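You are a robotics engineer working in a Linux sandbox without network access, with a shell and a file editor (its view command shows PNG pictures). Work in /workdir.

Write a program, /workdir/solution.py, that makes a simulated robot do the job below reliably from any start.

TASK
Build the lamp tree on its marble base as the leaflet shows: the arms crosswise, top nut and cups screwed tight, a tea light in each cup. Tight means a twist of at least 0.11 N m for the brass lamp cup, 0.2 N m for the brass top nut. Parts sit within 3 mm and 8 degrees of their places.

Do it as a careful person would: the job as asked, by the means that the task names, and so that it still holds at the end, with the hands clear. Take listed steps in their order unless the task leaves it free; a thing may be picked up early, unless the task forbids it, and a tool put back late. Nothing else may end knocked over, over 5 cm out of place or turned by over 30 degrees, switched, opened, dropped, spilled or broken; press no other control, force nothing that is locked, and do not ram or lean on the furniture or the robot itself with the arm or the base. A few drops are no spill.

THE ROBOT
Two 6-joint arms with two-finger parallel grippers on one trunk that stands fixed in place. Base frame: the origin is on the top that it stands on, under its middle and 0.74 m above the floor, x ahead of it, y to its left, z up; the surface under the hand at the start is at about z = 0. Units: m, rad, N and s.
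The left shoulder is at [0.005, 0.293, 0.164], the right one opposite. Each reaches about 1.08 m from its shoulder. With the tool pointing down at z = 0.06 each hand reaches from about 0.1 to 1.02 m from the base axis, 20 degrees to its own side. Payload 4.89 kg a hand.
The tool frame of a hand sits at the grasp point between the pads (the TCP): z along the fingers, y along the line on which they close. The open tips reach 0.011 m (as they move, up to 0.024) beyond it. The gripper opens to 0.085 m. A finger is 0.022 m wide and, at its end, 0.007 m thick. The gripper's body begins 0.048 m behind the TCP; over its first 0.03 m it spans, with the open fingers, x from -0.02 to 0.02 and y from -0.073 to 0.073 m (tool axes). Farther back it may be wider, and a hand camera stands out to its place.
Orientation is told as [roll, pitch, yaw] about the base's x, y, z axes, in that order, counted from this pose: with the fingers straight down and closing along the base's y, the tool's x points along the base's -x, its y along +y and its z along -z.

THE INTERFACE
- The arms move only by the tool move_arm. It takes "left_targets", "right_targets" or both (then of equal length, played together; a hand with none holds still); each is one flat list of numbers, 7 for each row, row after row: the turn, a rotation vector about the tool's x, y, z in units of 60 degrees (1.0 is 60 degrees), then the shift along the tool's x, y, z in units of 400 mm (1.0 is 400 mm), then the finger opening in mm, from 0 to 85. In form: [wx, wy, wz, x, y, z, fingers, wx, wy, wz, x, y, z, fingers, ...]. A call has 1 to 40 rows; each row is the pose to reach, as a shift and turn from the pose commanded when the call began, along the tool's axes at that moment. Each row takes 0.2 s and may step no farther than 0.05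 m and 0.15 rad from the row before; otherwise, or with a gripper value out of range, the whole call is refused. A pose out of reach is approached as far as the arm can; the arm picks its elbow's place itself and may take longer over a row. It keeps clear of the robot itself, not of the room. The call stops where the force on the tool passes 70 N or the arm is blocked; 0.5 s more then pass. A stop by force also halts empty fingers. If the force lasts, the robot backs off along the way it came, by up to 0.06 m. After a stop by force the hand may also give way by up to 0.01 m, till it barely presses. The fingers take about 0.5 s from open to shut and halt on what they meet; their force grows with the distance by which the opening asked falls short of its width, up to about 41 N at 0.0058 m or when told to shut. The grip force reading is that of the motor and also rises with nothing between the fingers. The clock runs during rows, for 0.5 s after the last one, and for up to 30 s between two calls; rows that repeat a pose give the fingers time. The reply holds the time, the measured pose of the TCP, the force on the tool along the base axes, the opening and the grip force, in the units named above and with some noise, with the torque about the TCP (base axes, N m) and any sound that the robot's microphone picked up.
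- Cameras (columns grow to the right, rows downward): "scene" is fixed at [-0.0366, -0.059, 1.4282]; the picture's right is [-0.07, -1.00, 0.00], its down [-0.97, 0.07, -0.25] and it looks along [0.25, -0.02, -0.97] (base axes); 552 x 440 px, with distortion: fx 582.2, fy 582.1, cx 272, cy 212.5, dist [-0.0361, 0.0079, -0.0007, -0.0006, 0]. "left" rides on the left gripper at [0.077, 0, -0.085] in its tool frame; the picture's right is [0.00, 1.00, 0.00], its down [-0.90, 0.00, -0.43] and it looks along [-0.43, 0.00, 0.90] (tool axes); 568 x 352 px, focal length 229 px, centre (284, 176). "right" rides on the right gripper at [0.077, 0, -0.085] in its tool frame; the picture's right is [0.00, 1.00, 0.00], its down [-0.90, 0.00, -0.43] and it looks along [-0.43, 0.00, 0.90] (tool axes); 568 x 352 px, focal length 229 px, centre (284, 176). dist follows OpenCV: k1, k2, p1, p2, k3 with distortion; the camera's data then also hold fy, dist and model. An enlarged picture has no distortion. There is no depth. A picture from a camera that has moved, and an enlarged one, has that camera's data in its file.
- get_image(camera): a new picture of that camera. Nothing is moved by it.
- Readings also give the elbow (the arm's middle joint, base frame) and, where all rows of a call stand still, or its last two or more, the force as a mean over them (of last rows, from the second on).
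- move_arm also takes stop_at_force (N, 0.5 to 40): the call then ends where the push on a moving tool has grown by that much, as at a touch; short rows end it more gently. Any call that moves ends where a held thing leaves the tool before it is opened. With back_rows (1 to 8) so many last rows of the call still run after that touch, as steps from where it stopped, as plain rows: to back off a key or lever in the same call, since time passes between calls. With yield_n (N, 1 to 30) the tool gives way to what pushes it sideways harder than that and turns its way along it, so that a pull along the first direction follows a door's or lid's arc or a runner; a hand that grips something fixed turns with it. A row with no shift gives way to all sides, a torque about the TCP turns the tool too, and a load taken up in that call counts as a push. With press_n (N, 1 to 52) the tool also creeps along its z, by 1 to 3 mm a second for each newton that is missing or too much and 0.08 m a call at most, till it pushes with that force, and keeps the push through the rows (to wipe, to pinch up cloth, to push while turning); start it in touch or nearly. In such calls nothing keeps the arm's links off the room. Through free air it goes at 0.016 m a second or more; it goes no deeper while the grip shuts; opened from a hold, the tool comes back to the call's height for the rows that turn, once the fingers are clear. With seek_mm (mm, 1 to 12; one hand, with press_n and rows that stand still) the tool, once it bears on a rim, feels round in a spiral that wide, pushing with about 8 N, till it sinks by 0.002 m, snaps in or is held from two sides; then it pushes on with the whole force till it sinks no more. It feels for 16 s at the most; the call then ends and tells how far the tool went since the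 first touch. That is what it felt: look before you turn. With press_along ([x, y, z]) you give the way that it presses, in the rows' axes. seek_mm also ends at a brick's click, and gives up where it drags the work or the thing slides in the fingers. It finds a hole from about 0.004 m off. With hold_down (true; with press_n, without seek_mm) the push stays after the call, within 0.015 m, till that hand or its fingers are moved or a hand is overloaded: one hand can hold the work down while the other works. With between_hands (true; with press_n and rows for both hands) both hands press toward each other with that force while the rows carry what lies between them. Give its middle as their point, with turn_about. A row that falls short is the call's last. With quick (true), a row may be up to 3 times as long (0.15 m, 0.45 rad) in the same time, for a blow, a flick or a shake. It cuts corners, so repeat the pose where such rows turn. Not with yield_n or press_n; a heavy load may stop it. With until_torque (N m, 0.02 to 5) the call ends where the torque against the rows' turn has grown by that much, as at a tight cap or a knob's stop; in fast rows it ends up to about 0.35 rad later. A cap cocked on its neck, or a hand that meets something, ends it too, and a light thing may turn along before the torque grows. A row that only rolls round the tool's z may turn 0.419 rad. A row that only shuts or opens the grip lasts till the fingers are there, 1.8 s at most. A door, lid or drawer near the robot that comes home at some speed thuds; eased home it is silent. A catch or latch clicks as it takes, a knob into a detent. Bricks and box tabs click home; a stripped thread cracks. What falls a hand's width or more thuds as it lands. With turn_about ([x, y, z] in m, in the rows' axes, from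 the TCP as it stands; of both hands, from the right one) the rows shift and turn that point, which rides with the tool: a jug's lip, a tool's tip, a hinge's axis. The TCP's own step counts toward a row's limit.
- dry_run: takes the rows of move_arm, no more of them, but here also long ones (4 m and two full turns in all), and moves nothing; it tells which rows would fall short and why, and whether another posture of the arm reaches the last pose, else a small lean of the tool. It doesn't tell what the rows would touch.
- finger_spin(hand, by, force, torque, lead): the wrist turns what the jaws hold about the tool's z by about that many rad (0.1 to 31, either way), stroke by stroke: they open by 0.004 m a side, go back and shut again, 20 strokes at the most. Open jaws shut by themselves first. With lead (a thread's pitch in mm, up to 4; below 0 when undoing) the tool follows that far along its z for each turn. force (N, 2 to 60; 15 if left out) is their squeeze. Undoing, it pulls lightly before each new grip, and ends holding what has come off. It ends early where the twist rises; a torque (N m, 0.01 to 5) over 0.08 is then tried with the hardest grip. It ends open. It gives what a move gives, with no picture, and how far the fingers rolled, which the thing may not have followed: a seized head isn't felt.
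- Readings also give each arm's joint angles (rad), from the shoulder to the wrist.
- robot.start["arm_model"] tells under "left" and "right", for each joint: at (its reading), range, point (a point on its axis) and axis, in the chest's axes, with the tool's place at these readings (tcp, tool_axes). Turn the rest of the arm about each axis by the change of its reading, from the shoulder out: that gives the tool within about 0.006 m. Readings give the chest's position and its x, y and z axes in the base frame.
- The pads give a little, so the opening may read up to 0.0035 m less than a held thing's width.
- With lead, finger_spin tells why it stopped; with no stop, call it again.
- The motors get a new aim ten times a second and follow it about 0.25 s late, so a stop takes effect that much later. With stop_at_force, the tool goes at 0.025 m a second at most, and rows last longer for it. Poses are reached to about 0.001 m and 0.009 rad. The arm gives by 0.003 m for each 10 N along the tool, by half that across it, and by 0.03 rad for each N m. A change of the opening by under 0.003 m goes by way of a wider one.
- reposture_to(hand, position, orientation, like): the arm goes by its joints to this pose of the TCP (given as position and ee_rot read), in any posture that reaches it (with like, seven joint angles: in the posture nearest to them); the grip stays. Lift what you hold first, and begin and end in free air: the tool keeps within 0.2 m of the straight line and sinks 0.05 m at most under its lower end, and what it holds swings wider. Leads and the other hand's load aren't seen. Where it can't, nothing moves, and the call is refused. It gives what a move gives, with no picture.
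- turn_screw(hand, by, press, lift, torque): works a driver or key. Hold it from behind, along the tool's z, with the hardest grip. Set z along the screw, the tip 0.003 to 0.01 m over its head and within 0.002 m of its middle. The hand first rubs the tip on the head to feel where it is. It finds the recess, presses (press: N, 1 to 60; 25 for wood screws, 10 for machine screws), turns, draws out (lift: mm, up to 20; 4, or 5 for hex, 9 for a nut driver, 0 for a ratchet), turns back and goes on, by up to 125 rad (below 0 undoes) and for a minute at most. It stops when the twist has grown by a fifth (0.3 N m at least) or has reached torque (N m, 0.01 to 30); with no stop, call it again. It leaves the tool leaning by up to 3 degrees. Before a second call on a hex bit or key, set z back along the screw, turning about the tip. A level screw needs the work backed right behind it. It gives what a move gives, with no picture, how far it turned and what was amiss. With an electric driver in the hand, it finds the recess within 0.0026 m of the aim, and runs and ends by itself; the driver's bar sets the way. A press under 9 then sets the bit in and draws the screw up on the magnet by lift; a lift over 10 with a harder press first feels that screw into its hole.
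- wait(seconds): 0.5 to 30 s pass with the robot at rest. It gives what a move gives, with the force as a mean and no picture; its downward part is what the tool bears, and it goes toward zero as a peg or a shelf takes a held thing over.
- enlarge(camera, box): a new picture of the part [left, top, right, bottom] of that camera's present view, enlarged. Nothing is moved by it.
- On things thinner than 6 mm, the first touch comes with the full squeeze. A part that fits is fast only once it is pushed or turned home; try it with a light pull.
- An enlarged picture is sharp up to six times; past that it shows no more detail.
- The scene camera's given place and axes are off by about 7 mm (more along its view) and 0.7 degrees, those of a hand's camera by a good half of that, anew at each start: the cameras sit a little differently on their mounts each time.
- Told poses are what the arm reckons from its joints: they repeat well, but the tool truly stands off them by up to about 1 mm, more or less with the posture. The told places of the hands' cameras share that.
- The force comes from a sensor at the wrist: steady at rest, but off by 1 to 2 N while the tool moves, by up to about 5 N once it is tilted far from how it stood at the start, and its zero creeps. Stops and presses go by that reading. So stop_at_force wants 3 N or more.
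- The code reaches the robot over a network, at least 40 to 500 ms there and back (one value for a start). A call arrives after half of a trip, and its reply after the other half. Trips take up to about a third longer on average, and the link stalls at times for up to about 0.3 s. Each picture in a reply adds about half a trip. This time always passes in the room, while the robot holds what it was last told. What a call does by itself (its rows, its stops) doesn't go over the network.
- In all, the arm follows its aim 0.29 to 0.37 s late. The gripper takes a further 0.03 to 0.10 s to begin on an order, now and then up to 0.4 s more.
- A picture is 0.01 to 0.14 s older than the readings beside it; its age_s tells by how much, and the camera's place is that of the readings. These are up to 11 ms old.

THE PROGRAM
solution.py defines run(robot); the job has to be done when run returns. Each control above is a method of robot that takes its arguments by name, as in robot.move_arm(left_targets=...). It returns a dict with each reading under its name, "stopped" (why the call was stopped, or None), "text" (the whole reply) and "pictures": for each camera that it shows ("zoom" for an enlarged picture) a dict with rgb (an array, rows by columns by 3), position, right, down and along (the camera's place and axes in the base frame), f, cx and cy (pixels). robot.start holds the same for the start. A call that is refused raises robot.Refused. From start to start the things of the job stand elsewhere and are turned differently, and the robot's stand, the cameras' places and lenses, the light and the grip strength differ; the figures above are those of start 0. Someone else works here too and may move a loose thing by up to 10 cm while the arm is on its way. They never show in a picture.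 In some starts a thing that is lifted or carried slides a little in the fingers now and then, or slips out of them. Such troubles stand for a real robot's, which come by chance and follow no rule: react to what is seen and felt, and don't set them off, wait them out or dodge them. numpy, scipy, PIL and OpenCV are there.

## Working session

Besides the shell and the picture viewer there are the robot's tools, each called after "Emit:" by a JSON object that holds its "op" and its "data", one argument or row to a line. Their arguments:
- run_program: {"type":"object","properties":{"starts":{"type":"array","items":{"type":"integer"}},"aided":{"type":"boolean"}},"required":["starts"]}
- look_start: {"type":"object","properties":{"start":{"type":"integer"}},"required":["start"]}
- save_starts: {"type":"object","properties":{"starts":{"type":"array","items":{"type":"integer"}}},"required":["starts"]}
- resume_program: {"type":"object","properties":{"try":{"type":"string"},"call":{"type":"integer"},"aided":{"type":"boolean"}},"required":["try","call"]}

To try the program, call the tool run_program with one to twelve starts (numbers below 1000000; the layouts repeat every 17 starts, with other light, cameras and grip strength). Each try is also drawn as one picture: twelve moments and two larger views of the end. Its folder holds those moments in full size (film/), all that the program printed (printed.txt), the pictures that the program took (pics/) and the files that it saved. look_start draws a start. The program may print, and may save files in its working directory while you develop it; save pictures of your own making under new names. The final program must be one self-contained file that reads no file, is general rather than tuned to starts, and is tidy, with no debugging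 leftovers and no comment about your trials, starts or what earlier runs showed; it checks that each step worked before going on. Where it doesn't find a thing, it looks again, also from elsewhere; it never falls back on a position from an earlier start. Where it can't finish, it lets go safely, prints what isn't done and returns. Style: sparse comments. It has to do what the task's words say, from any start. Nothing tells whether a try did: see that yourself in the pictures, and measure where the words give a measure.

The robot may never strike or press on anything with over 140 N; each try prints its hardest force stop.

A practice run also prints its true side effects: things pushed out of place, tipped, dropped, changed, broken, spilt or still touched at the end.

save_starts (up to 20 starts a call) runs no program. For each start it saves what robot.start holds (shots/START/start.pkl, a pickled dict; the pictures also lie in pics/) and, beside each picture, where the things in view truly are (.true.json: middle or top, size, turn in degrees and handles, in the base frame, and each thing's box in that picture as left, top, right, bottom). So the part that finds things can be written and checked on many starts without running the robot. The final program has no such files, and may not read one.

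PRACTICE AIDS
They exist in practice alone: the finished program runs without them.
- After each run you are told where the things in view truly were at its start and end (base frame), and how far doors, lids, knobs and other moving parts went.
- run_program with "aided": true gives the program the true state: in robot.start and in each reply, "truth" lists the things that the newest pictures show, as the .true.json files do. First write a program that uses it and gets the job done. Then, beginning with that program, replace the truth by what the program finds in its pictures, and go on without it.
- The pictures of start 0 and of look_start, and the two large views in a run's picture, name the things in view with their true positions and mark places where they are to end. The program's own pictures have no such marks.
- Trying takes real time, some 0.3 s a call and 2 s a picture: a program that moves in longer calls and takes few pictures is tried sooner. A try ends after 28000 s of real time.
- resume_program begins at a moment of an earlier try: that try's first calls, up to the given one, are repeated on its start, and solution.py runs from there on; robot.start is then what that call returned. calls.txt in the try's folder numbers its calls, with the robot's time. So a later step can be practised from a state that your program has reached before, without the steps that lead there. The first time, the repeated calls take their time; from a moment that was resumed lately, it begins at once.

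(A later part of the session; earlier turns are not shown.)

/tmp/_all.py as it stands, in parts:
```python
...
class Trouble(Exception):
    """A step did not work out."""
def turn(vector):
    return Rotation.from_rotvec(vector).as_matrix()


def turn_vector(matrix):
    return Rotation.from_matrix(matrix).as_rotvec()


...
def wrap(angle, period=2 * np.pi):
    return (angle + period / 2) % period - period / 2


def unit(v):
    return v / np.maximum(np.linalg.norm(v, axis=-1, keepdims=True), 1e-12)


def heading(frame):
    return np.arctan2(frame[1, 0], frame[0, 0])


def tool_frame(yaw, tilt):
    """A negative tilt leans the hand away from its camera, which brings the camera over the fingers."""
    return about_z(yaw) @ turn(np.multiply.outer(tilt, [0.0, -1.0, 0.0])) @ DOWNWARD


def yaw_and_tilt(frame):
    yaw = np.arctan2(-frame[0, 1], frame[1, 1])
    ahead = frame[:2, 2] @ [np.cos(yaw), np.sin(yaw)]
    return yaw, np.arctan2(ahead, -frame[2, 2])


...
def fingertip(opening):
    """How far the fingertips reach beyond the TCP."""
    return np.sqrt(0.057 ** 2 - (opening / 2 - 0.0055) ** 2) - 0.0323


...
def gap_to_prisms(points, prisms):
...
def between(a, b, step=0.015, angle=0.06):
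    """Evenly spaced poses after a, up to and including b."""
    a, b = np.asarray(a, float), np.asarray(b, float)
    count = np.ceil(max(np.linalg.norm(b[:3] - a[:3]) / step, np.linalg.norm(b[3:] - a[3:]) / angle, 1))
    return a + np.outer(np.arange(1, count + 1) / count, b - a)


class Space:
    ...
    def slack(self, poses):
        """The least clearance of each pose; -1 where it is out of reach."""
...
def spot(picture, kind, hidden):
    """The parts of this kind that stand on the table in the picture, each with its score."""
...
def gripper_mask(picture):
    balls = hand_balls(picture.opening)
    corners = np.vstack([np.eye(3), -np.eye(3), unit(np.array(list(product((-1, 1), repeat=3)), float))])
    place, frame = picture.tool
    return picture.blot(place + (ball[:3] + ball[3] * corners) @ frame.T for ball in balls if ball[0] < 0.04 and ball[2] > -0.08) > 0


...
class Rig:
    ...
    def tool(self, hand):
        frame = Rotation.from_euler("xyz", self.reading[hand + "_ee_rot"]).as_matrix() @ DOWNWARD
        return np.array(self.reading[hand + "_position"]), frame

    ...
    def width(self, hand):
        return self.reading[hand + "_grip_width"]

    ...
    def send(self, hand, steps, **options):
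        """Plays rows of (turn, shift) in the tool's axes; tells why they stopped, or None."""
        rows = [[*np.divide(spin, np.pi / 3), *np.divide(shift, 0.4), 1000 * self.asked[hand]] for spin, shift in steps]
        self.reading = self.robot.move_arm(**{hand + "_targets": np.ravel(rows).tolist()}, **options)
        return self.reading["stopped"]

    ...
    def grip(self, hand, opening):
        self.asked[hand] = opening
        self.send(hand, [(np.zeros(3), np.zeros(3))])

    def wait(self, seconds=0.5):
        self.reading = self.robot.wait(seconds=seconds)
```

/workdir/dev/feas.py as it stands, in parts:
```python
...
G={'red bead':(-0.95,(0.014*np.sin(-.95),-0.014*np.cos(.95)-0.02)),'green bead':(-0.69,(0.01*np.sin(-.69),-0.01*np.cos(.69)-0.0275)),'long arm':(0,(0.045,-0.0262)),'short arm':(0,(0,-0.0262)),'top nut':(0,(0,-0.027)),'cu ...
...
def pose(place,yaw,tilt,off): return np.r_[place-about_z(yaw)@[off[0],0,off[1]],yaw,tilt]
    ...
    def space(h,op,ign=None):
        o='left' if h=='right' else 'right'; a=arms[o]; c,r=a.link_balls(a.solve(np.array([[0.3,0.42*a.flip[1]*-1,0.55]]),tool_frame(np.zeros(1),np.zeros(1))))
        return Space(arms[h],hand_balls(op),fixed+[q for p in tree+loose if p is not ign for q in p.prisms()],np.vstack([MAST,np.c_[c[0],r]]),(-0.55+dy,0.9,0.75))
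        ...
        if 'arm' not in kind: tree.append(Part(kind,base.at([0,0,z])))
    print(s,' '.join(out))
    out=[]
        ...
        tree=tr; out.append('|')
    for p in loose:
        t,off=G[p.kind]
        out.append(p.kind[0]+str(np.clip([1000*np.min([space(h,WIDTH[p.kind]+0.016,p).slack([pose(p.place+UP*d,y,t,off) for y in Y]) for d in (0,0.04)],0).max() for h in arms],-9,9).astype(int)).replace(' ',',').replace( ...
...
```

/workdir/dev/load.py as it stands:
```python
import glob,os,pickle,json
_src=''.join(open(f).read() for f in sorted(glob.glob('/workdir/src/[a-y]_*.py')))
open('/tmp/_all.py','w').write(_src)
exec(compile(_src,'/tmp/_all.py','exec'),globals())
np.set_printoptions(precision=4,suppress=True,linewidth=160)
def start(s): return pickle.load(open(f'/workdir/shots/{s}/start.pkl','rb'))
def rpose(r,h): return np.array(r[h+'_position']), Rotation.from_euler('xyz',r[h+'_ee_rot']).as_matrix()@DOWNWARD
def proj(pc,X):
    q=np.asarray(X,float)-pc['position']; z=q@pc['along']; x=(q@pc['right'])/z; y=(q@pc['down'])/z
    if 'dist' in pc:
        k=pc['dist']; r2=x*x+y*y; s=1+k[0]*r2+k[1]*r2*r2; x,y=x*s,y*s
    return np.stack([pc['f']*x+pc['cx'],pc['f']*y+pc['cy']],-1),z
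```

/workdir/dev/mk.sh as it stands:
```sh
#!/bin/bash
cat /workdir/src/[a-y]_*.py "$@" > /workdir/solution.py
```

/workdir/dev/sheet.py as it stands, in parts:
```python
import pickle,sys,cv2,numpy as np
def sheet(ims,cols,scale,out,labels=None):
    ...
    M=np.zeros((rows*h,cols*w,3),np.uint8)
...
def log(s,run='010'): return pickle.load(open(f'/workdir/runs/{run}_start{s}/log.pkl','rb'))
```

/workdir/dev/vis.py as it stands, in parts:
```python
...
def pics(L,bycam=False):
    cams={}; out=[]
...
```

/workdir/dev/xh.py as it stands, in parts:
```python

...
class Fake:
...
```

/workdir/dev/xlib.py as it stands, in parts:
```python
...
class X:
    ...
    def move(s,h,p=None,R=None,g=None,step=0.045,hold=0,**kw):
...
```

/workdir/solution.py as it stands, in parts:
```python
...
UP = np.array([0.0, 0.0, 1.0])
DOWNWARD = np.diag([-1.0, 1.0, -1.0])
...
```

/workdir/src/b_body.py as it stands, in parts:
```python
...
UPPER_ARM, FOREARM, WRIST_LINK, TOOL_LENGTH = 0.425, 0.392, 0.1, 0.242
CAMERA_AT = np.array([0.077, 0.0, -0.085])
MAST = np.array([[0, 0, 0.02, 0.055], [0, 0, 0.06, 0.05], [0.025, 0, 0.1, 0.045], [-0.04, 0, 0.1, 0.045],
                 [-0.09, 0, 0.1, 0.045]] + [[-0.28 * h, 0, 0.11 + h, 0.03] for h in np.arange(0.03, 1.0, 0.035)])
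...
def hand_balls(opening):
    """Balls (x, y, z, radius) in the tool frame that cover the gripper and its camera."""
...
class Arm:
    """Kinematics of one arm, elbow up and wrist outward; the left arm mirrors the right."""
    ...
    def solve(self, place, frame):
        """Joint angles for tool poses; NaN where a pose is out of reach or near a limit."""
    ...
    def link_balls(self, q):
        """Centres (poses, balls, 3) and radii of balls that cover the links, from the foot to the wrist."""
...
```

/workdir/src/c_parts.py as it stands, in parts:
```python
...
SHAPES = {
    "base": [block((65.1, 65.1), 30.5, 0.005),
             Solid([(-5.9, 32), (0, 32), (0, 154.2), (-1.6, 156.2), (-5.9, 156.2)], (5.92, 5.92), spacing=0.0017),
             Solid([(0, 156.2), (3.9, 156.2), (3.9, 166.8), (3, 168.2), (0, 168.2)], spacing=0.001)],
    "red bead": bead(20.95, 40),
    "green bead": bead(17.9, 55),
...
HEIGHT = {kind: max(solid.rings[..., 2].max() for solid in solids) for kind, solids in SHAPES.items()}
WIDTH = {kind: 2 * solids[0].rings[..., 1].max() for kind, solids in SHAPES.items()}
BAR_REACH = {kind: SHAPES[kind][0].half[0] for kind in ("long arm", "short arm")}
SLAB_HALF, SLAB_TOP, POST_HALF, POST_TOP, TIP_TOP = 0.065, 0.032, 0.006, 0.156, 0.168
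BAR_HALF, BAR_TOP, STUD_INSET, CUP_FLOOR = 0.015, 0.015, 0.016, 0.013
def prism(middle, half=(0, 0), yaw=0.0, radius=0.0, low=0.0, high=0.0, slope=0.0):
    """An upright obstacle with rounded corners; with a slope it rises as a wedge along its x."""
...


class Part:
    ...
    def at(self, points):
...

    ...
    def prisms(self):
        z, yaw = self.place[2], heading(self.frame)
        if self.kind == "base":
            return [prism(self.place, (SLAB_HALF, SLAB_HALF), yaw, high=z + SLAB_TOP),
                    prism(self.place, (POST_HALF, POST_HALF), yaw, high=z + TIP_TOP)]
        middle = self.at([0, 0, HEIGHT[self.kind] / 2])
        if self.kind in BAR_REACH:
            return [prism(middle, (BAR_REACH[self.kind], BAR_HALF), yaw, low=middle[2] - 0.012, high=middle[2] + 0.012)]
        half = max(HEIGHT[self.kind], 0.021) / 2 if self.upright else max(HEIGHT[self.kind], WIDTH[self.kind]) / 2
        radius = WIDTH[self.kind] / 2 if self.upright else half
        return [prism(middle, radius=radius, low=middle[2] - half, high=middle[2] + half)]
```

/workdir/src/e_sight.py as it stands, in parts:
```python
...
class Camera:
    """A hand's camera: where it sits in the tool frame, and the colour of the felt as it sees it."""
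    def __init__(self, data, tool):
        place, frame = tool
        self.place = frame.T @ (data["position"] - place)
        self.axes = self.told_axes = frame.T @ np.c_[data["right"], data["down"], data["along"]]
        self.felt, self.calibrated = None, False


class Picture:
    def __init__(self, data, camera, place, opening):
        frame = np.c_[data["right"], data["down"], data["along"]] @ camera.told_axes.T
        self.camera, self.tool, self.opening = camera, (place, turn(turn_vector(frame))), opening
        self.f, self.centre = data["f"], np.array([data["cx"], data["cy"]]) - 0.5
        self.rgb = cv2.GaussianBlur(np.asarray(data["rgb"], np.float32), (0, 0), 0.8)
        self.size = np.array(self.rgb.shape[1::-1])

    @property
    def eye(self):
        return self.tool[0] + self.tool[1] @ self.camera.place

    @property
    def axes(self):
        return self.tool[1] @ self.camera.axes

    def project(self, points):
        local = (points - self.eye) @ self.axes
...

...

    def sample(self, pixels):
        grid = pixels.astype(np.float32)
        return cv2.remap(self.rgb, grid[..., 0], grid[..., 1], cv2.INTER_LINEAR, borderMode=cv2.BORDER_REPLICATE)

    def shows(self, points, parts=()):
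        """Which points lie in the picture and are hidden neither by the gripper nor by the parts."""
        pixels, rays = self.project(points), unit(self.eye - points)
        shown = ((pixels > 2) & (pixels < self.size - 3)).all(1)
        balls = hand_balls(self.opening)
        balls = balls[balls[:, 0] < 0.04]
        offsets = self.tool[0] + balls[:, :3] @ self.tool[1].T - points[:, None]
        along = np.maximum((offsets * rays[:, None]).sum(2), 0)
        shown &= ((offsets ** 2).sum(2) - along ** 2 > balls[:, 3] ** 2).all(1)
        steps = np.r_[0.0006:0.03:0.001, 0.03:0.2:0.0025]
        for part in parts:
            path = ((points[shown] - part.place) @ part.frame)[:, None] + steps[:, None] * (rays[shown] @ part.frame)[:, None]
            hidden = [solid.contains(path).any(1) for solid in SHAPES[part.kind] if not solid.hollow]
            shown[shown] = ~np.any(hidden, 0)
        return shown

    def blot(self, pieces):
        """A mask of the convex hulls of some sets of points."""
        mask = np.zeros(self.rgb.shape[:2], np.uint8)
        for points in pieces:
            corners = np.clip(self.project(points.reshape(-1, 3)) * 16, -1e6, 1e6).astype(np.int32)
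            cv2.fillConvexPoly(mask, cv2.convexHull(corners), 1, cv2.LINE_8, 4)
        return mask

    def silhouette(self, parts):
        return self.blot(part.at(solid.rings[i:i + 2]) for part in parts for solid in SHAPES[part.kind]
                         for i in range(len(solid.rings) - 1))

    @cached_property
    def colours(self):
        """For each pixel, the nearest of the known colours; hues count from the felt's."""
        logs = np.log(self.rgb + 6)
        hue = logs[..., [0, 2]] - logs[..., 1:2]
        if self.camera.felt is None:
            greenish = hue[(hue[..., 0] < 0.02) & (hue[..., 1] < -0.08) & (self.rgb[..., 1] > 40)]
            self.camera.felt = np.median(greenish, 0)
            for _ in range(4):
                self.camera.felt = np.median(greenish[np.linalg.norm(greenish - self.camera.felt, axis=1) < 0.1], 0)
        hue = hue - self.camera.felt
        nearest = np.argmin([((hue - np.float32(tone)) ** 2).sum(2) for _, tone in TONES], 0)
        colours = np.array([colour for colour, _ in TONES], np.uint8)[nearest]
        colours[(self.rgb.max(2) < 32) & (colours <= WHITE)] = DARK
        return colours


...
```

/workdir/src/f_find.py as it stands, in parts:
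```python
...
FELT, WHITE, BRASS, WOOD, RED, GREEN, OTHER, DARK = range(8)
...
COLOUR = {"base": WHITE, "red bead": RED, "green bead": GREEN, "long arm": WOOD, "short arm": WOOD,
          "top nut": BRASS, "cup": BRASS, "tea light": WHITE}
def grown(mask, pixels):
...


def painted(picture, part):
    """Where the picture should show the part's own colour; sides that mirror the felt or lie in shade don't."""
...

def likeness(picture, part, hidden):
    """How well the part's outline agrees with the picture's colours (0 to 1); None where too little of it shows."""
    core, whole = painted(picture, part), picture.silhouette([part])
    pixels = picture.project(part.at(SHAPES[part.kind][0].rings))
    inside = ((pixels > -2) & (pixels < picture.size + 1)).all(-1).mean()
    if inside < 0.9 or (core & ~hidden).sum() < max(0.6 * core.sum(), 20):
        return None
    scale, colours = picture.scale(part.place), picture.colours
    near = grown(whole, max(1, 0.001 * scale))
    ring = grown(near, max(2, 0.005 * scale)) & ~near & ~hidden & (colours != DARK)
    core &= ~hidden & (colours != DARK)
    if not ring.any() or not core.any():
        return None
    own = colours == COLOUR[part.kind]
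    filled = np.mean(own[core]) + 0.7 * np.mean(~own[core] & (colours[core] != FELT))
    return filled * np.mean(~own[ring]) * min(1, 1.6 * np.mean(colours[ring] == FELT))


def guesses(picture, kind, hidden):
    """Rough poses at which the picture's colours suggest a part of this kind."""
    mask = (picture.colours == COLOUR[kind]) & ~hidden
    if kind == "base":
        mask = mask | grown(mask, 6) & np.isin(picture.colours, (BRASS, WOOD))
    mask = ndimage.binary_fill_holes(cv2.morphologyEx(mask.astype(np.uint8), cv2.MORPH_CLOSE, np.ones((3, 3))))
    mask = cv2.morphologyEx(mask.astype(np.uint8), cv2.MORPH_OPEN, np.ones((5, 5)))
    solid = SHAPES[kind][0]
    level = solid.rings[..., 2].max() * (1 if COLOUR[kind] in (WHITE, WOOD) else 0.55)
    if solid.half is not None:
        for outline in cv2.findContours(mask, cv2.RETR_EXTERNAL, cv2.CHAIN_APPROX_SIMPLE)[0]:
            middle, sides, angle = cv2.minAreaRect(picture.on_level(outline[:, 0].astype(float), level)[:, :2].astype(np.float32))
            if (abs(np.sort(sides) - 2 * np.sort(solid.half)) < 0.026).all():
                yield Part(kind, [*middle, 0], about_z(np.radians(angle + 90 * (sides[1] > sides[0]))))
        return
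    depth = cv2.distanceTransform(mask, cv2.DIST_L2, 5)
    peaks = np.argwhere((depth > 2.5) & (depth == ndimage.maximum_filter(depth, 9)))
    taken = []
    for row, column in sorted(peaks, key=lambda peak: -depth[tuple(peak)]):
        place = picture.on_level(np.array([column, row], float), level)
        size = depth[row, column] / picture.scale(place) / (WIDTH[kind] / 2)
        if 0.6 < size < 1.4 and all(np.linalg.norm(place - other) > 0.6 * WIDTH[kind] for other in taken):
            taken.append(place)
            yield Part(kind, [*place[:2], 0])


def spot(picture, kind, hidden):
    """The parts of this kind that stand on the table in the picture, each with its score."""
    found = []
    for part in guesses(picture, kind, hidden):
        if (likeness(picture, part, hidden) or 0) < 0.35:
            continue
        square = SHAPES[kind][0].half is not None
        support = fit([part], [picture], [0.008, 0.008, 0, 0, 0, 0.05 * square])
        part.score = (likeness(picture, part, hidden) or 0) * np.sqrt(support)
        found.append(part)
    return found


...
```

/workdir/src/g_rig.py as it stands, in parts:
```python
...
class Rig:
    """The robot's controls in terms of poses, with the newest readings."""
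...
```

```bash
cd /workdir && python3 - <<'E'
s=open('src/c_parts.py').read()
a=s.index('        middle = self.at([0, 0, HEIGHT');
s=s[:a]+'''        corners = self.at(np.vstack([solid.rings.reshape(-1, 3) for solid in SHAPES[self.kind][:1]]))
        low, high = corners[:, 2].min(), corners[:, 2].max()
        if self.kind in BAR_REACH:
            studs = [prism(self.stud(side), radius=0.003, low=high, high=high + 0.009) for side in (-1, 1)]
            return [prism(self.place, (BAR_REACH[self.kind], BAR_HALF), yaw, low=low, high=high + 0.001)] + studs
        middle = self.at([0, 0, HEIGHT[self.kind] / 2])
        radius = np.linalg.norm((corners - middle)[:, :2], axis=1).max()
        return [prism(middle, radius=radius, low=low, high=high)]

    def stud(self, side):
        return self.at([side * (BAR_REACH[self.kind] - STUD_INSET), 0, BAR_TOP])
'''
s=s.replace('BAR_REACH = {kind: SHAPES[kind][0].half[0] for kind in ("long arm", "short arm")}','BAR_REACH = {"long arm": 0.116, "short arm": 0.084}')
open('src/c_parts.py','w').write(s)
s=open('dev/feas.py').read()
a=s.index("    for p in loose:\n")
s=s[:a]+'''    print('    ',' '.join(out)); out=[]
    loose=[p for p in P if p is not base]; tree=[base]
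    for p in loose:
        def best(t,off,h): return int(np.clip(1000*np.min([space(h,WIDTH[p.kind]+0.016,p).slack([pose(p.place+UP*d,y,t,off) for y in (heading(p.frame)+np.array([0,np.pi]) if 'arm' in p.kind else Y)]) for d in (0,0.04)],0).max(),-9,9))
        if max(best(*G[p.kind],h) for h in arms)>3: continue
        zc={'cup':.017,'tea light':.012,'top nut':.011,'red bead':.02,'green bead':.0275}.get(p.kind,.011)
        r=[]
        for t in (-.9,-.6,-.3,.3,.6):
            d=min(0.012,(zc-0.003-0.007*abs(np.sin(t)))/np.cos(t)); c=tool_frame(0,t)@[-0.004*np.sign(t)*-1,0,fingertip(WIDTH[p.kind])-d]
            r.append('/'.join(str(best(t,(c[0],c[2]-zc),h)) for h in arms))
        print('       ',p.kind,p.place[:2],r)
'''
s=s.replace("    print(s,' '.join(out))","    print(s,end='')")
open('dev/feas.py','w').write(s)
E
python3 dev/feas.py
```

```text
0     270/270 190/190 350/340 350/340 | 180/280 280/190 340/350 350/340 |
1     270/190 190/280 350/350 350/340 | 280/270 190/190 350/340 350/340 |
        tea light [ 0.232 -0.402] ['9/9', '9/9', '9/9', '9/9', '9/9']
        tea light [ 0.255 -0.308] ['9/9', '9/9', '1/9', '9/9', '9/9']
        cup [ 0.099 -0.145] ['9/9', '9/9', '9/9', '9/9', '9/9']
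        cup [ 0.18  -0.188] ['9/9', '9/9', '2/9', '9/9', '9/9']
2     200/290 250/180 340/340 340/340 | 170/200 300/270 350/340 340/340 |
        tea light [ 0.206 -0.375] ['9/9', '3/9', '-9/4', '6/9', '9/9']
        cup [ 0.251 -0.287] ['9/9', '9/9', '-3/9', '9/9', '9/9']
3     280/200 190/260 340/340 340/340 | 280/290 190/180 340/340 340/350 |
        tea light [ 0.087 -0.266] ['-7/9', '-9/3', '-9/-9', '-9/-9', '1/-2']
4     190/210 0/0 340/340 340/0 | 270/170 130/0 340/340 340/0 |
        tea light [ 0.137 -0.247] ['-9/9', '-9/9', '-9/-5', '-9/9', '-9/9']
5     180/280 280/190 340/340 350/340 | 190/190 270/280 350/340 340/340 |
        tea light [ 0.082 -0.095] ['9/9', '9/9', '9/9', '9/9', '9/9']
        tea light [ 0.18  -0.236] ['9/9', '-9/9', '-9/9', '-9/9', '6/9']
6     210/290 250/180 340/340 350/350 | 170/200 300/260 340/350 340/340 |
        tea light [ 0.137 -0.197] ['9/9', '2/9', '-9/5', '4/5', '9/9']
        cup [ 0.221 -0.35 ] ['9/9', '-3/9', '-9/9', '-1/9', '9/9']
7     130/0 270/180 340/340 350/0 | 180/200 280/0 340/0 340/340 |
        short arm [0.357 0.143] ['9/9', '9/9', '4/4', '4/4', '9/9']
        cup [ 0.226 -0.307] ['9/9', '-9/9', '-9/9', '-9/9', '9/9']
        cup [ 0.366 -0.47 ] ['9/9', '9/9', '9/-6', '9/-6', '9/9']
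8     320/220 160/240 340/340 350/340 | 240/0 220/160 340/340 340/340 |
        tea light [ 0.233 -0.363] ['9/9', '9/9', '-1/9', '9/9', '9/9']
        tea light [ 0.133 -0.202] ['9/9', '-2/9', '-9/5', '0/5', '9/9']
        top nut [0.212 0.361] ['9/9', '9/-1', '9/-9', '9/0', '9/9']
9     190/200 270/260 340/340 350/0 | 280/180 190/0 340/340 350/350 |
10     250/160 210/0 340/350 340/340 | 300/240 170/220 350/340 340/0 |
        tea light [ 0.179 -0.316] ['-9/9', '-9/9', '-9/9', '-9/9', '-9/9']
        short arm [0.356 0.274] ['9/-1', '9/9', '4/4', '4/4', '9/9']
        cup [ 0.098 -0.173] ['9/9', '9/9', '9/-9', '9/-9', '9/9']
11     270/180 190/290 340/340 340/340 | 280/270 190/200 350/340 340/340 |
        cup [ 0.192 -0.277] ['-9/9', '-9/9', '-9/9', '-9/9', '-9/9']
        top nut [0.177 0.265] ['9/-9', '9/-9', '9/-9', '9/-9', '9/-9']
12     290/220 180/220 30/340 340/350 | 0/60 200/160 340/340 340/340 |
        red bead [ 0.176 -0.338] ['-9/5', '-9/8', '-9/-9', '-9/-9', '-9/8']
        cup [ 0.152 -0.636] ['-9/9', '-9/9', '-9/9', '-9/9', '-9/9']
        cup [ 0.24  -0.496] ['-8/9', '6/9', '9/9', '9/9', '6/9']
13     250/160 210/310 340/340 350/340 | 310/250 170/210 340/350 340/340 |
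        tea light [ 0.143 -0.302] ['-9/9', '-9/9', '-9/-9', '-9/-9', '-9/9']
14     240/0 210/150 350/340 340/340 | 160/230 310/220 340/340 350/340 |
        tea light [ 0.156 -0.19 ] ['9/9', '9/9', '-3/9', '9/9', '9/9']
        cup [ 0.242 -0.424] ['9/9', '9/9', '9/9', '9/9', '9/9']
15     280/60 170/260 340/350 350/350 | 250/290 190/180 350/350 340/340 |
        short arm [0.322 0.305] ['2/2', '9/9', '8/8', '8/8', '9/9']
        cup [ 0.2   -0.321] ['-1/9', '-9/9', '-9/9', '-9/9', '-4/9']
16     250/320 220/150 350/340 340/350 | 170/230 310/230 340/340 340/340 |
        cup [ 0.257 -0.366] ['9/9', '9/9', '9/9', '9/9', '9/9']
```

```bash
cd /workdir && sed -n '133,147p' runs/005_start0/calls.txt; grep -n -A3 -E "^(touch|seek|spin)" runs/005_start0/printed.txt | tail -32 | cut -c1-220; cat dev/e4.py; python3 -c "
exec(open('dev/vis.py').read())
L=log(0); cams,P=pics(L)
for p in P:
    if not p.zoom:
        r=spot(p,'base',gripper_mask(p)) if p.tag!='start' else []
        print(p.hand,p.tag,p.tool[0].round(2),[(q.place[:2].round(3),round(q.score,2)) for q in r if q.score>0.5])
" | head -9
```

```text
133 419.4 s move_arm
134 419.5 s get_image
72-    >> stopped in row 5 (left hand): it sank and bears again, or is held from two sides; the commanded pose is now the measured one
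73-    truth [('brass top nut', [0.24, 0.041, 0.187], -31.0, 0)]
74:spin           t190.6 [0.2403, 0.0409, 0.1887] [0.002, 0.003, 2.812] F [-0.4, 0.5, 0.2] T [-0.06, -0.05, -0.02] w 0.0407 0.1 q6 -2.67
75-    >> fingers rolled: 19.199
76-    >> strokes: 7
77-    truth [('brass top nut', [0.24, 0.041, 0.184], -52.0, 0)]
78:spin           t253.5 [0.2401, 0.041, 0.1864] [0.002, 0.002, 2.812] F [-0.6, -0.4, 0.1] T [0.07, -0.1, -0.01] w 0.0407 0.2 q6 -2.67
79-    >> fingers rolled: 15.708
80-    >> strokes: 6
81-    truth [('brass top nut', [0.24, 0.041, 0.18], 127.0, 0)]
82:spin           t278.1 [0.2403, 0.0413, 0.1856] [0.003, -0.004, -2.381] F [-0.5, -0.1, 0.4] T [0.01, -0.07, 0.0] w 0.0407 0.1 q6 -1.581
83-    >> fingers rolled: 2.234
84-    >> strokes: 3
85-    >> stopped: the twist at the wrist rose to the torque asked for
--
97:touch          t311.0 [0.3388, 0.0565, 0.1206] [0.002, -0.002, -2.503] F [-0.7, 0.1, 1.0] T [-0.05, -0.08, 0.01] w 0.0453 40.8 q6 -2.983
98-    >> stopped in row 12 (right hand): the force on the tool changed by as much as was asked; the commanded pose now lies on the row's line, as far along as the tool got
99-   foot z 0.0906
100-    truth [('brass lamp cup', [0.408, -0.399, 0.012], 79.0, 0), ('brass lamp cup', [0.273, -0.2, 0.012], 55.0, 0), ('brass lamp cup', [0.297, -0.286, 0.012], 93.0, 0), ('brass lamp cup', [0.339, 0.056, 0.102], 2.0, 0
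101:seek           t318.9 [0.3413, 0.056, 0.1205] [0.002, 0.0, -2.499] F [1.7, 3.9, -0.5] T [0.0, -0.01, -0.02] w 0.0453 41.1 q6 -2.99
102-    >> the right tool went since the first touch: [0.0025, -0.0004, 0.0]
103-    >> stopped in row 5 (right hand): it sank and bears again, or is held from two sides; the commanded pose is now the measured one
104-    truth [('brass lamp cup', [0.408, -0.399, 0.012], 79.0, 0), ('brass lamp cup', [0.273, -0.2, 0.012], 55.0, 0), ('brass lamp cup', [0.297, -0.286, 0.012], 93.0, 0), ('brass lamp cup', [0.341, 0.056, 0.102], 2.0, 0
105:spin           t393.8 [0.3404, 0.0531, 0.1181] [-0.012, 0.007, 1.564] F [0.1, 0.2, 0.2] T [-0.03, 0.03, -0.01] w 0.0672 0.1 q6 -0.768
106-    >> fingers rolled: 18.71
107-    >> strokes: 8
108-    >> stopped: the twist at the wrist rose to the torque asked for
--
120:touch          t416.1 [0.3393, 0.0569, 0.143] [-0.002, -0.002, -0.255] F [0.4, 0.1, 1.8] T [0.06, -0.04, 0.01] w 0.038 40.7 q6 1.052
121-    >> stopped in row 7 (right hand): the force on the tool changed by as much as was asked; the commanded pose now lies on the row's line, as far along as the tool got
122-   foot z 0.10999999999999999
123-    truth [('tea light', [0.325, -0.443, 0.009], -79.0, 0), ('tea light', [0.339, 0.057, 0.119], 100.0, 0), ('tea light', [0.531, -0.337, 0.009], 42.0, 0), ('tea light', [0.413, -0.194, 0.009], 24.0, 0)]
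def run(robot):
    print(list(robot.start))
    robot=Fake(robot); rig=Rig(robot); h='left'; B=lambda t:brief(rig,h,t)
    def truth():
        r=robot.get_image(camera=h); print('    truth',[(t['name'][:9],t['centre'],t['yaw'],t['tilt']) for t in r['truth'] if 'nut' in t['name'] or 'base' in t['name']])
    def roll(a,lead=0.00125,step=0.4,**kw):
        n=int(np.ceil(abs(a)/step)); return rig.send(h,[([0,0,a*i/n],[0,0,lead*a*i/n/2/np.pi]) for i in range(1,n+1)],**kw)
    rig.asked[h]=0
    rig.shift(h,-UP*0.0008); B('press')
    roll(3.5); B('roll'); truth()
    for k in range(9):
        rig.grip(h,0.035); 
        if k<2: B('open')
        roll(-5.4,0)
        if k<2: B('back')
        rig.grip(h,0.0255); B('shut')
        s=roll(5.4,until_torque=0.08); B('roll')
        if s: break
    truth()
    rig.grip(h,0.035); B('open'); roll(-(3.0-0)*0+ -0.001,0)
    q=rig.reading[h+'_joint angles'][6]
    if q<-1: roll(-1.5,0)
    rig.wait(1); B('zero'); rig.wait(1); B('zero')
    rig.grip(h,0); B('shut')
    for k in range(14):
        roll(0.04); rig.wait(1); B('step')
        if k%3==2: truth()
    truth()
    rig.grip(h,0.035); B('open'); rig.wait(1); B('zero'); truth(); rig.grip(h,0)
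    for k in range(10):
        roll(-0.03); rig.wait(1); B('undo')
    truth()
left start [0.56 0.06 0.33] []
right start [ 0.41 -0.39  0.35] []
left survey [0.33 0.25 0.42] [(array([0.24 , 0.036]), np.float64(0.8))]
right survey [ 0.33 -0.25  0.42] [(array([0.24 , 0.032]), np.float64(0.78))]
left calib [0.24 0.04 0.27] [(array([0.24 , 0.038]), np.float64(0.87))]
left calib [0.24 0.04 0.27] [(array([0.237, 0.042]), np.float64(0.85))]
left calib [0.24 0.04 0.27] [(array([0.243, 0.042]), np.float64(0.83))]
left long arm [0.46 0.27 0.12] []
left green bead [0.41 0.08 0.12] []
```

```bash
cd /workdir && sed -n '106,120p' runs/005_start0/calls.txt | tr '\n' ';'; python3 -c "
exec(open('dev/vis.py').read())
L=log(0); cams,P=pics(L)
for p in P:
    if not p.zoom:
        r=spot(p,'base',gripper_mask(p)) if p.tag!='start' else []
        print(p.hand,p.tag,p.tool[0].round(2),[(q.place[:2].round(3),round(q.score,2)) for q in r if q.score>0.3])
" | tail -11; cat > dev/e8.py <<'E'

def run(robot):
    robot=Fake(robot); rig=Rig(robot); h='right'
    def B(t):
        r=rig.reading; print(f"{t:6s} t{r['clock']} z{r[h+'_position'][2]} yaw{r[h+'_ee_rot'][2]} F{r[h+'_ft_force']} T{r[h+'_ft_torque']} w{r[h+'_grip_width']} g{r[h+'_grasp_force']} q{r[h+'_joint angles'][6]}",[l[:60] for l in r['text'].split('\n') if not l.startswith(('left','right','chest','clock','stops so'))])
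    def truth():
        r=robot.get_image(camera=h); print('    truth',[(t['name'][:9],t['centre'],t['yaw'],t['tilt']) for t in r['truth'] if t['centre'][2]>0.09 and 'cup' in t['name'] or 'base' in t['name'] or 'long' in t['name']])
    def roll(a,lead=0.001,step=0.4,**kw):
        n=int(np.ceil(abs(a)/step)); return rig.send(h,[([0,0,a*i/n],[0,0,lead*a*i/n/2/np.pi]) for i in range(1,n+1)],**kw)
    B('start'); truth()
    if rig.width(h)<0.04: return
    rig.asked[h]=0
    roll(0.4,0); rig.grip(h,0.043); B('medium'); 
    for k in range(9):
        s=roll(3.2,until_torque=0.08); B('roll')
        if s: break
        rig.grip(h,0.054); roll(-3.2,0); rig.grip(h,0.043); rig.wait(0.5); B('shut')
    rig.wait(1); B('rest'); truth()
    rig.grip(h,0.054); roll(-2.2-rig.reading[h+'_joint angles'][6],0); rig.wait(1); B('zero'); rig.grip(h,0.0425); rig.wait(1); B('shut')
    for k in range(8):
        roll(0.05); rig.wait(1); B('step')
    truth()
    rig.grip(h,0.054); rig.wait(1); B('zero'); rig.grip(h,0); rig.wait(1); B('hard')
    for k in range(10):
        roll(0.05); rig.wait(1); B('step')
        if k%3==2: truth()
E
dev/mk.sh dev/xh.py dev/e8.py
```

```text
106 307.7 s move_arm;107 307.9 s get_image;108 311.0 s move_arm;109 311.1 s get_image;110 318.9 s move_arm;111 319.1 s get_image;112 393.8 s finger_spin;113 394.0 s get_image;114 395.3 s move_arm;115 397.1 s move_arm;116 397.2 s get_image;117 398.3 s move_arm;118 400.1 s move_arm;119 401.4 s move_arm;120 402.4 s move_arm;left green bead [0.41 0.08 0.12] []
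left short arm [0.33 0.22 0.12] []
left top nut [0.49 0.07 0.12] []
right calib [0.24 0.04 0.27] [(array([0.279, 0.118]), np.float64(0.78))]
right calib [0.24 0.04 0.27] [(array([ 0.201, -0.519]), np.float64(0.31))]
right calib [0.24 0.04 0.27] []
right red bead [ 0.46 -0.11  0.12] []
right tea light [ 0.29 -0.11  0.12] []
right tea light [ 0.53 -0.34  0.12] []
right cup [ 0.27 -0.2   0.12] []
right cup [ 0.3  -0.29  0.12] []
```

Emit:
{"op": "resume_program", "data": {
  "try": "runs/005_start0",
  "call": 109,
  "aided": true
}}

```text
start 0: the program ran to its end; ended at 313 s after 1 calls; force stops 0; side effects: lamp arm long is still touched; picture: runs/012_start0/film.png
truly, at the start (base frame, m): marble lamp base middle [0.24, 0.041, 0.084], turned 9.0 degrees; red bead middle [0.455, -0.113, 0.02], turned -78.0 degrees; long lamp arm middle [0.466, 0.266, 0.012], turned -96.0 degrees; tea light middle [0.325, -0.443, 0.009], turned -79.0 degrees; tea light middle [0.291, -0.11, 0.009], turned -174.0 degrees; green bead middle [0.407, 0.076, 0.028], turned 136.0 degrees; short lamp arm middle [0.33, 0.224, 0.012], turned 8.0 degrees; tea light middle [0.531, -0.337, 0.009], turned 42.0 degrees; tea light middle [0.413, -0.194, 0.009], turned 24.0 degrees; brass lamp cup middle [0.408, -0.399, 0.012], turned 79.0 degrees; brass lamp cup middle [0.273, -0.2, 0.012], turned 55.0 degrees; brass lamp cup middle [0.297, -0.286, 0.012], turned 93.0 degrees; brass lamp cup middle [0.404, -0.026, 0.012], turned 145.0 degrees; brass top nut middle [0.493, 0.067, 0.023], turned -28.0 degrees; lamp tree leaflet middle [0.635, 0.0, 0.133], turned -90.0 degrees
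truly, at the end (base frame, m): marble lamp base middle [0.24, 0.041, 0.084], turned 9.0 degrees; red bead middle [0.24, 0.041, 0.052], turned 17.0 degrees; long lamp arm middle [0.24, 0.04, 0.083], turned 9.0 degrees; tea light middle [0.325, -0.443, 0.009], turned -79.0 degrees; tea light middle [0.291, -0.11, 0.009], turned -174.0 degrees; green bead middle [0.239, 0.041, 0.114], turned -177.0 degrees; short lamp arm middle [0.24, 0.041, 0.153], turned -81.0 degrees; tea light middle [0.531, -0.337, 0.009], turned 42.0 degrees; tea light middle [0.413, -0.194, 0.009], turned 24.0 degrees; brass lamp cup middle [0.408, -0.399, 0.012], turned 79.0 degrees; brass lamp cup middle [0.273, -0.2, 0.012], turned 55.0 degrees; brass lamp cup middle [0.297, -0.286, 0.012], turned 93.0 degrees; brass lamp cup middle [0.404, -0.025, 0.012], turned 151.0 degrees; brass top nut middle [0.24, 0.041, 0.18], turned -50.0 degrees; lamp tree leaflet middle [0.635, 0.0, 0.133], turned -90.0 degrees; red pot middle [0.323, 0.455, 0.009], turned -90.0 degrees
start  t312.5 z0.1185 yaw-2.496 F[-0.3, 0.5, 1.6] T[0.01, -0.04, 0.0] w0.0 g31.2 q-2.99 ['taken']
    truth [('marble la', [0.24, 0.041, 0.084], 9.0, 0), ('long lamp', [0.24, 0.04, 0.083], 9.0, 0)]
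```

```bash
cd /workdir && python3 - <<'E'
s=open('src/e_sight.py').read()
a=s.index('class Picture:');b=s.index('    @property\n    def eye')
s=s[:a]+'''class View:
    """What a hand's camera sees from one pose, past the balls that cover the robot."""

    def __init__(self, camera, tool, balls):
        self.camera, self.tool, self.f, self.centre, self.size = camera, tool, camera.f, camera.centre, camera.size
        self.balls = balls[(balls[:, :3] - self.eye) @ self.axes[:, 2] > balls[:, 3] + 0.005]

'''+s[b:]
s=s.replace('''        self.felt, self.calibrated = None, False
''','''        self.f, self.centre = data["f"], np.array([data["cx"], data["cy"]]) - 0.5
        self.size, self.felt = np.array(data["rgb"].shape[1::-1]), None
''')
a=s.index('    def sample(self');b=s.index('    def shows(')
sample=s[a:b]; s=s[:a]+s[b:]
s=s.replace('''        balls = hand_balls(self.opening)
        balls = balls[balls[:, 0] < 0.04]
        offsets = self.tool[0] + balls[:, :3] @ self.tool[1].T - points[:, None]
''','''        offsets = self.balls[:, :3] - points[:, None]
''').replace("> balls[:, 3] ** 2).all(1)","> self.balls[:, 3] ** 2).all(1)").replace("neither by the gripper nor","neither by the robot nor")
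s=s.replace('''    def blot(self, pieces):''','''
class Picture(View):
    def __init__(self, data, camera, place, balls):
        frame = np.c_[data["right"], data["down"], data["along"]] @ camera.told_axes.T
        super().__init__(camera, (place, turn(turn_vector(frame))), balls)
        self.f, self.centre = data["f"], np.array([data["cx"], data["cy"]]) - 0.5
        self.rgb = cv2.GaussianBlur(np.asarray(data["rgb"], np.float32), (0, 0), 0.8)
        self.size = np.array(self.rgb.shape[1::-1])

'''+sample+'''    def blot(self, pieces):''')
s=s.replace('''    @cached_property
    def colours''','''    @cached_property
    def robot_mask(self):
        angles = np.arange(16) * np.pi / 8
        sight = unit(self.balls[:, :3] - self.eye)
        across = unit(np.cross(sight, self.axes[:, 1]))
        rims = across[:, None] * np.cos(angles)[:, None] + np.cross(sight, across)[:, None] * np.sin(angles)[:, None]
        return self.blot(self.balls[:, None, :3] + 1.05 * self.balls[:, None, 3:] * rims) > 0

    @cached_property
    def colours''')
open('src/e_sight.py','w').write(s)

s=open('src/f_find.py').read()
a=s.index('def likeness(');b=s.index('def guesses(')
s=s[:a]+'''def likeness(picture, part, hidden):
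    """How well the part's outline agrees with the picture's colours (0 to 1); None where too little of it shows."""
    core, whole = painted(picture, part), picture.silhouette([part])
    scale, colours = picture.scale(part.place), picture.colours
    near = grown(whole, max(1, 0.001 * scale))
    ring = grown(near, max(2, 0.004 * scale)) & ~near & ~hidden & (colours != DARK)
    shown = core & ~hidden & (colours != DARK)
    if not ring.any() or shown.sum() < max(0.3 * core.sum(), 20):
        return None
    own = colours == COLOUR[part.kind]
    filled = np.mean(own[shown]) + 0.7 * np.mean(~own[shown] & (colours[shown] != FELT))
    return filled * np.mean(~own[ring]) * min(1, 1.6 * np.mean(colours[ring] == FELT))


def in_full_view(picture, part, hidden):
    pixels = picture.project(part.at(SHAPES[part.kind][0].rings))
    if not ((pixels > 2) & (pixels < picture.size - 3)).all():
        return False
    return not (grown(painted(picture, part), 2) & hidden).any()


'''+s[b:]
a=s.index('def spot(')
s=s[:a].rstrip()+'\n'
open('src/f_find.py','w').write(s)

s=open('src/b_body.py').read()
s=s.replace("CAMERA_AT = np.array([0.077, 0.0, -0.085])\n","")
s+='''
    def balls(self, place, frame, opening, q=None):
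        """Balls (x, y, z, radius) in the base frame that cover the whole arm."""
        centres, radii = self.link_balls((self.solve(place, frame) if q is None else q)[None])
        tool = hand_balls(opening)
        return np.vstack([np.c_[centres[0], radii], np.c_[place + tool[:, :3] @ frame.T, tool[:, 3]]])
'''
open('src/b_body.py','w').write(s)
E
cat > src/g_rig.py <<'E'


# ---------------------------------------------------------------- moving, feeling and looking

HANDS = ("left", "right")
OTHER_HAND = {"left": "right", "right": "left"}
WIDE_OPEN = 0.085
STILL = (np.zeros(3), np.zeros(3))


class Rig:
    """The robot's controls in terms of poses, with the newest readings."""

    def __init__(self, robot):
        self.robot, self.reading = robot, robot.start
        self.arms = {hand: Arm(hand, robot.start) for hand in HANDS}
        self.cameras = {hand: Camera(robot.start["pictures"][hand], self.tool(hand)) for hand in HANDS}
        self.asked = {hand: WIDE_OPEN for hand in HANDS}
        self.settled = True

    def tool(self, hand):
        frame = Rotation.from_euler("xyz", self.reading[hand + "_ee_rot"]).as_matrix() @ DOWNWARD
        return np.array(self.reading[hand + "_position"]), frame

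    def pose(self, hand):
        place, frame = self.tool(hand)
        return np.r_[place, yaw_and_tilt(frame)]

    def width(self, hand):
        return self.reading[hand + "_grip_width"]

    def joints(self, hand):
        return np.delete(self.reading[hand + "_joint angles"], 2)

    def balls(self, hand):
        return self.arms[hand].balls(*self.tool(hand), self.width(hand), self.joints(hand))

    def send(self, hand, steps, **options):
        """Plays rows of (turn, shift) in the tool's axes; tells why they stopped, or None."""
        rows = [[*np.divide(spin, np.pi / 3), *np.divide(shift, 0.4), 1000 * self.asked[hand]] for spin, shift in steps]
        self.reading = self.robot.move_arm(**{hand + "_targets": np.ravel(rows).tolist()}, **options)
        self.settled = False
        return self.reading["stopped"]

    def go(self, hand, goal, swing):
        """Moves straight to a pose, swinging the yaw about that far."""
        for _ in range(8):
            now = self.pose(hand)
            swing += wrap(goal[3] - now[3] - swing)
            poses = between(now, np.r_[goal[:3], now[3] + swing, goal[4]], 0.04, 0.13)
            place, frame = self.tool(hand)
            if self.send(hand, [(turn_vector(frame.T @ tool_frame(*pose[3:])), frame.T @ (pose[:3] - place)) for pose in poses[:22]]):
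                raise Trouble(f"the {hand} arm was stopped on its way")
            swing -= poses[:22][-1, 3] - now[3]
            now = self.pose(hand)
            if len(poses) <= 22 and np.linalg.norm(now[:3] - goal[:3]) < 0.004 and np.abs(wrap(now - goal)[3:]).max() < 0.03:
                return
        raise Trouble(f"the {hand} arm did not get to its place")

    def shift(self, hand, offset, spin=(0, 0, 0), step=0.02, **options):
        """Shifts and turns the tool, both given in the base frame."""
        frame = self.tool(hand)[1]
        count = int(np.clip(np.ceil(max(np.linalg.norm(offset) / step, np.linalg.norm(spin) / 0.12)), 1, 40))
        return self.send(hand, [(s * frame.T @ spin, s * frame.T @ offset) for s in np.arange(1, count + 1) / count], **options)

    def align(self, hand, place, frame):
        """A short, exact move."""
        for _ in range(3):
            self.settle()
            now, facing = self.tool(hand)
            spin = turn_vector(frame @ facing.T)
            if np.linalg.norm(place - now) < 0.0002 and np.linalg.norm(spin) < 0.004:
                return
            if self.shift(hand, place - now, spin):
                raise Trouble(f"the {hand} arm was stopped on its way")

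    def roll(self, hand, angle, lead=0.0, step=0.4, **options):
        """Rolls the tool about its own axis and advances by lead for each turn."""
        angles = np.linspace(0, angle, int(np.clip(np.ceil(abs(angle) / step), 1, 40)) + 1)[1:]
        return self.send(hand, [(a * UP, lead * a / (2 * np.pi) * UP) for a in angles], **options)

    def grip(self, hand, opening):
        if opening != self.asked[hand]:
            self.asked[hand] = opening
            self.send(hand, [STILL])

    def settle(self):
        if not self.settled:
            self.reading, self.settled = self.robot.wait(seconds=0.5), True

    def force(self, hand):
        self.settle()
        return np.array(self.reading[hand + "_ft_force"])

    def view(self, hand, pose):
        tool = pose[:3], tool_frame(*pose[3:])
        balls = [self.arms[hand].balls(*tool, self.width(hand)), self.balls(OTHER_HAND[hand]), MAST]
        return View(self.cameras[hand], tool, np.vstack(balls))

    def picture(self, hand, points=None):
        """A picture; with points, enlarged to hold them."""
        self.settle()
        if points is None:
            data = self.robot.get_image(camera=hand)["pictures"][hand]
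        else:
            view = self.view(hand, self.pose(hand))
            pixels = view.project(np.reshape(points, (-1, 3)))
            half = view.size / 2 * np.clip(((np.ptp(pixels, axis=0) + 6) / view.size).max(), 1 / 6, 1)
            middle = np.clip((pixels.min(0) + pixels.max(0)) / 2, half, view.size - half)
            box = np.round(np.r_[middle - half, middle + half]).astype(int).tolist()
            data = self.robot.enlarge(camera=hand, box=box)["pictures"]["zoom"]
        return Picture(data, self.cameras[hand], self.tool(hand)[0], np.vstack([*map(self.balls, HANDS), MAST]))
E
cat > src/h_table.py <<'E'


# ---------------------------------------------------------------- the table and what else stands on it

class Table:
    """A map of where the cameras have seen bare felt, and the obstacles that follow from it."""

    CELL = 0.005
    XS, YS = np.arange(0.0, 1.0, CELL), np.arange(-1.1, 1.1, CELL)
    POINTS = np.dstack(np.broadcast_arrays(XS[:, None], YS, 0.0))

    def __init__(self, arms):
        self.felt, self.covered = (np.zeros(self.POINTS.shape[:2], bool) for _ in range(2))
        feet = [(arm.shoulder * arm.flip)[:2] for arm in arms]
        self.explained = np.any([np.linalg.norm(self.POINTS[..., :2] - foot, axis=2) < 0.1 for foot in feet + [(0, 0)]], 0)
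        self.least = min(y for _, y in feet) - 0.115, max(y for _, y in feet) + 0.115, 0.55
        self.bounds, self.prisms = self.least, []

    def add(self, picture, hidden):
        pixels = np.round(picture.project(self.POINTS)).astype(int)
        shown = ((pixels >= 0) & (pixels < picture.size)).all(2) & ((self.POINTS - picture.eye) @ picture.axes[:, 2] > 0.05)
        shown &= np.linalg.norm((self.POINTS - picture.eye)[..., :2], axis=2) < 2 * picture.eye[2]
        columns, rows = np.clip(pixels, 0, picture.size - 1).transpose(2, 0, 1)
        shown &= ~hidden[rows, columns]
        felt = ndimage.binary_opening(picture.colours == FELT, iterations=2)[rows, columns]
        self.felt |= shown & felt
        self.covered |= shown & ~felt

    def update(self, parts):
        for part in parts:
            self.explained |= gap_to_prisms(self.POINTS + part.place[2] * UP, np.array(part.prisms()[:1])) < 0.015
        rows = self.felt[(self.XS > 0.2) & (self.XS < 0.5) & self.felt.any(1)]
        if not len(rows):
            return
        right, left = self.YS[rows.argmax(1)], self.YS[::-1][rows[:, ::-1].argmax(1)]
        far = np.where(self.felt.any(0), self.XS[::-1][self.felt[::-1].argmax(0)], 0)
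        right, left, back = np.percentile(right, 35), np.percentile(left, 65), np.percentile(far[far > 0], 92)
        self.bounds = min(right, self.least[0]), max(left, self.least[1]), max(back, self.least[2])
        within = (self.YS > right + 0.015) & (self.YS < left - 0.015)
        far = np.maximum(ndimage.median_filter(far, 5), 0.35)
        self.prisms = self._leaning(far, within & (far < self.bounds[2] - 0.04)) + self._lying(within & (self.XS[:, None] < far - 0.01))

    def _leaning(self, far, blocked):
        """Whatever ends the felt before the back wall is taken to slope up from there."""
        prisms, back = [], self.bounds[2]
        for (run,) in ndimage.find_objects(ndimage.label(blocked)[0]):
            first = run.start
            for last in range(run.start, run.stop):
                if last + 1 == run.stop or np.ptp(far[first:last + 2]) > 0.011:
                    front, low, high = far[first:last + 1].min(), self.YS[first], self.YS[last]
                    prisms.append(prism(((front + back) / 2, (low + high) / 2), ((back - front) / 2, (high - low + self.CELL) / 2),
                                        high=0.28, slope=1.45))
                    first = last + 1
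        return prisms

    def _lying(self, area):
        mask = cv2.morphologyEx((area & self.covered & ~self.felt & ~self.explained).astype(np.uint8), cv2.MORPH_OPEN, np.ones((3, 3)))
        prisms = []
        for outline in cv2.findContours(mask, cv2.RETR_EXTERNAL, cv2.CHAIN_APPROX_SIMPLE)[0]:
            middle, sides, angle = cv2.minAreaRect(self.POINTS[outline[:, 0, 1], outline[:, 0, 0], :2].astype(np.float32))
            prisms.append(prism(middle, np.divide(sides, 2), np.radians(angle), radius=self.CELL, high=0.035))
        return prisms

    def bare(self, places, radius):
        """Whether the felt was seen free this far round each place."""
        room = ndimage.distance_transform_edt(np.pad(self.felt, 1))[1:-1, 1:-1] * self.CELL
        cells = np.round((places[:, :2] - self.POINTS[0, 0, :2]) / self.CELL).astype(int)
        return room[tuple(np.clip(cells, 0, np.array(room.shape) - 1).T)] > radius
E
```

```text
(no output)
```

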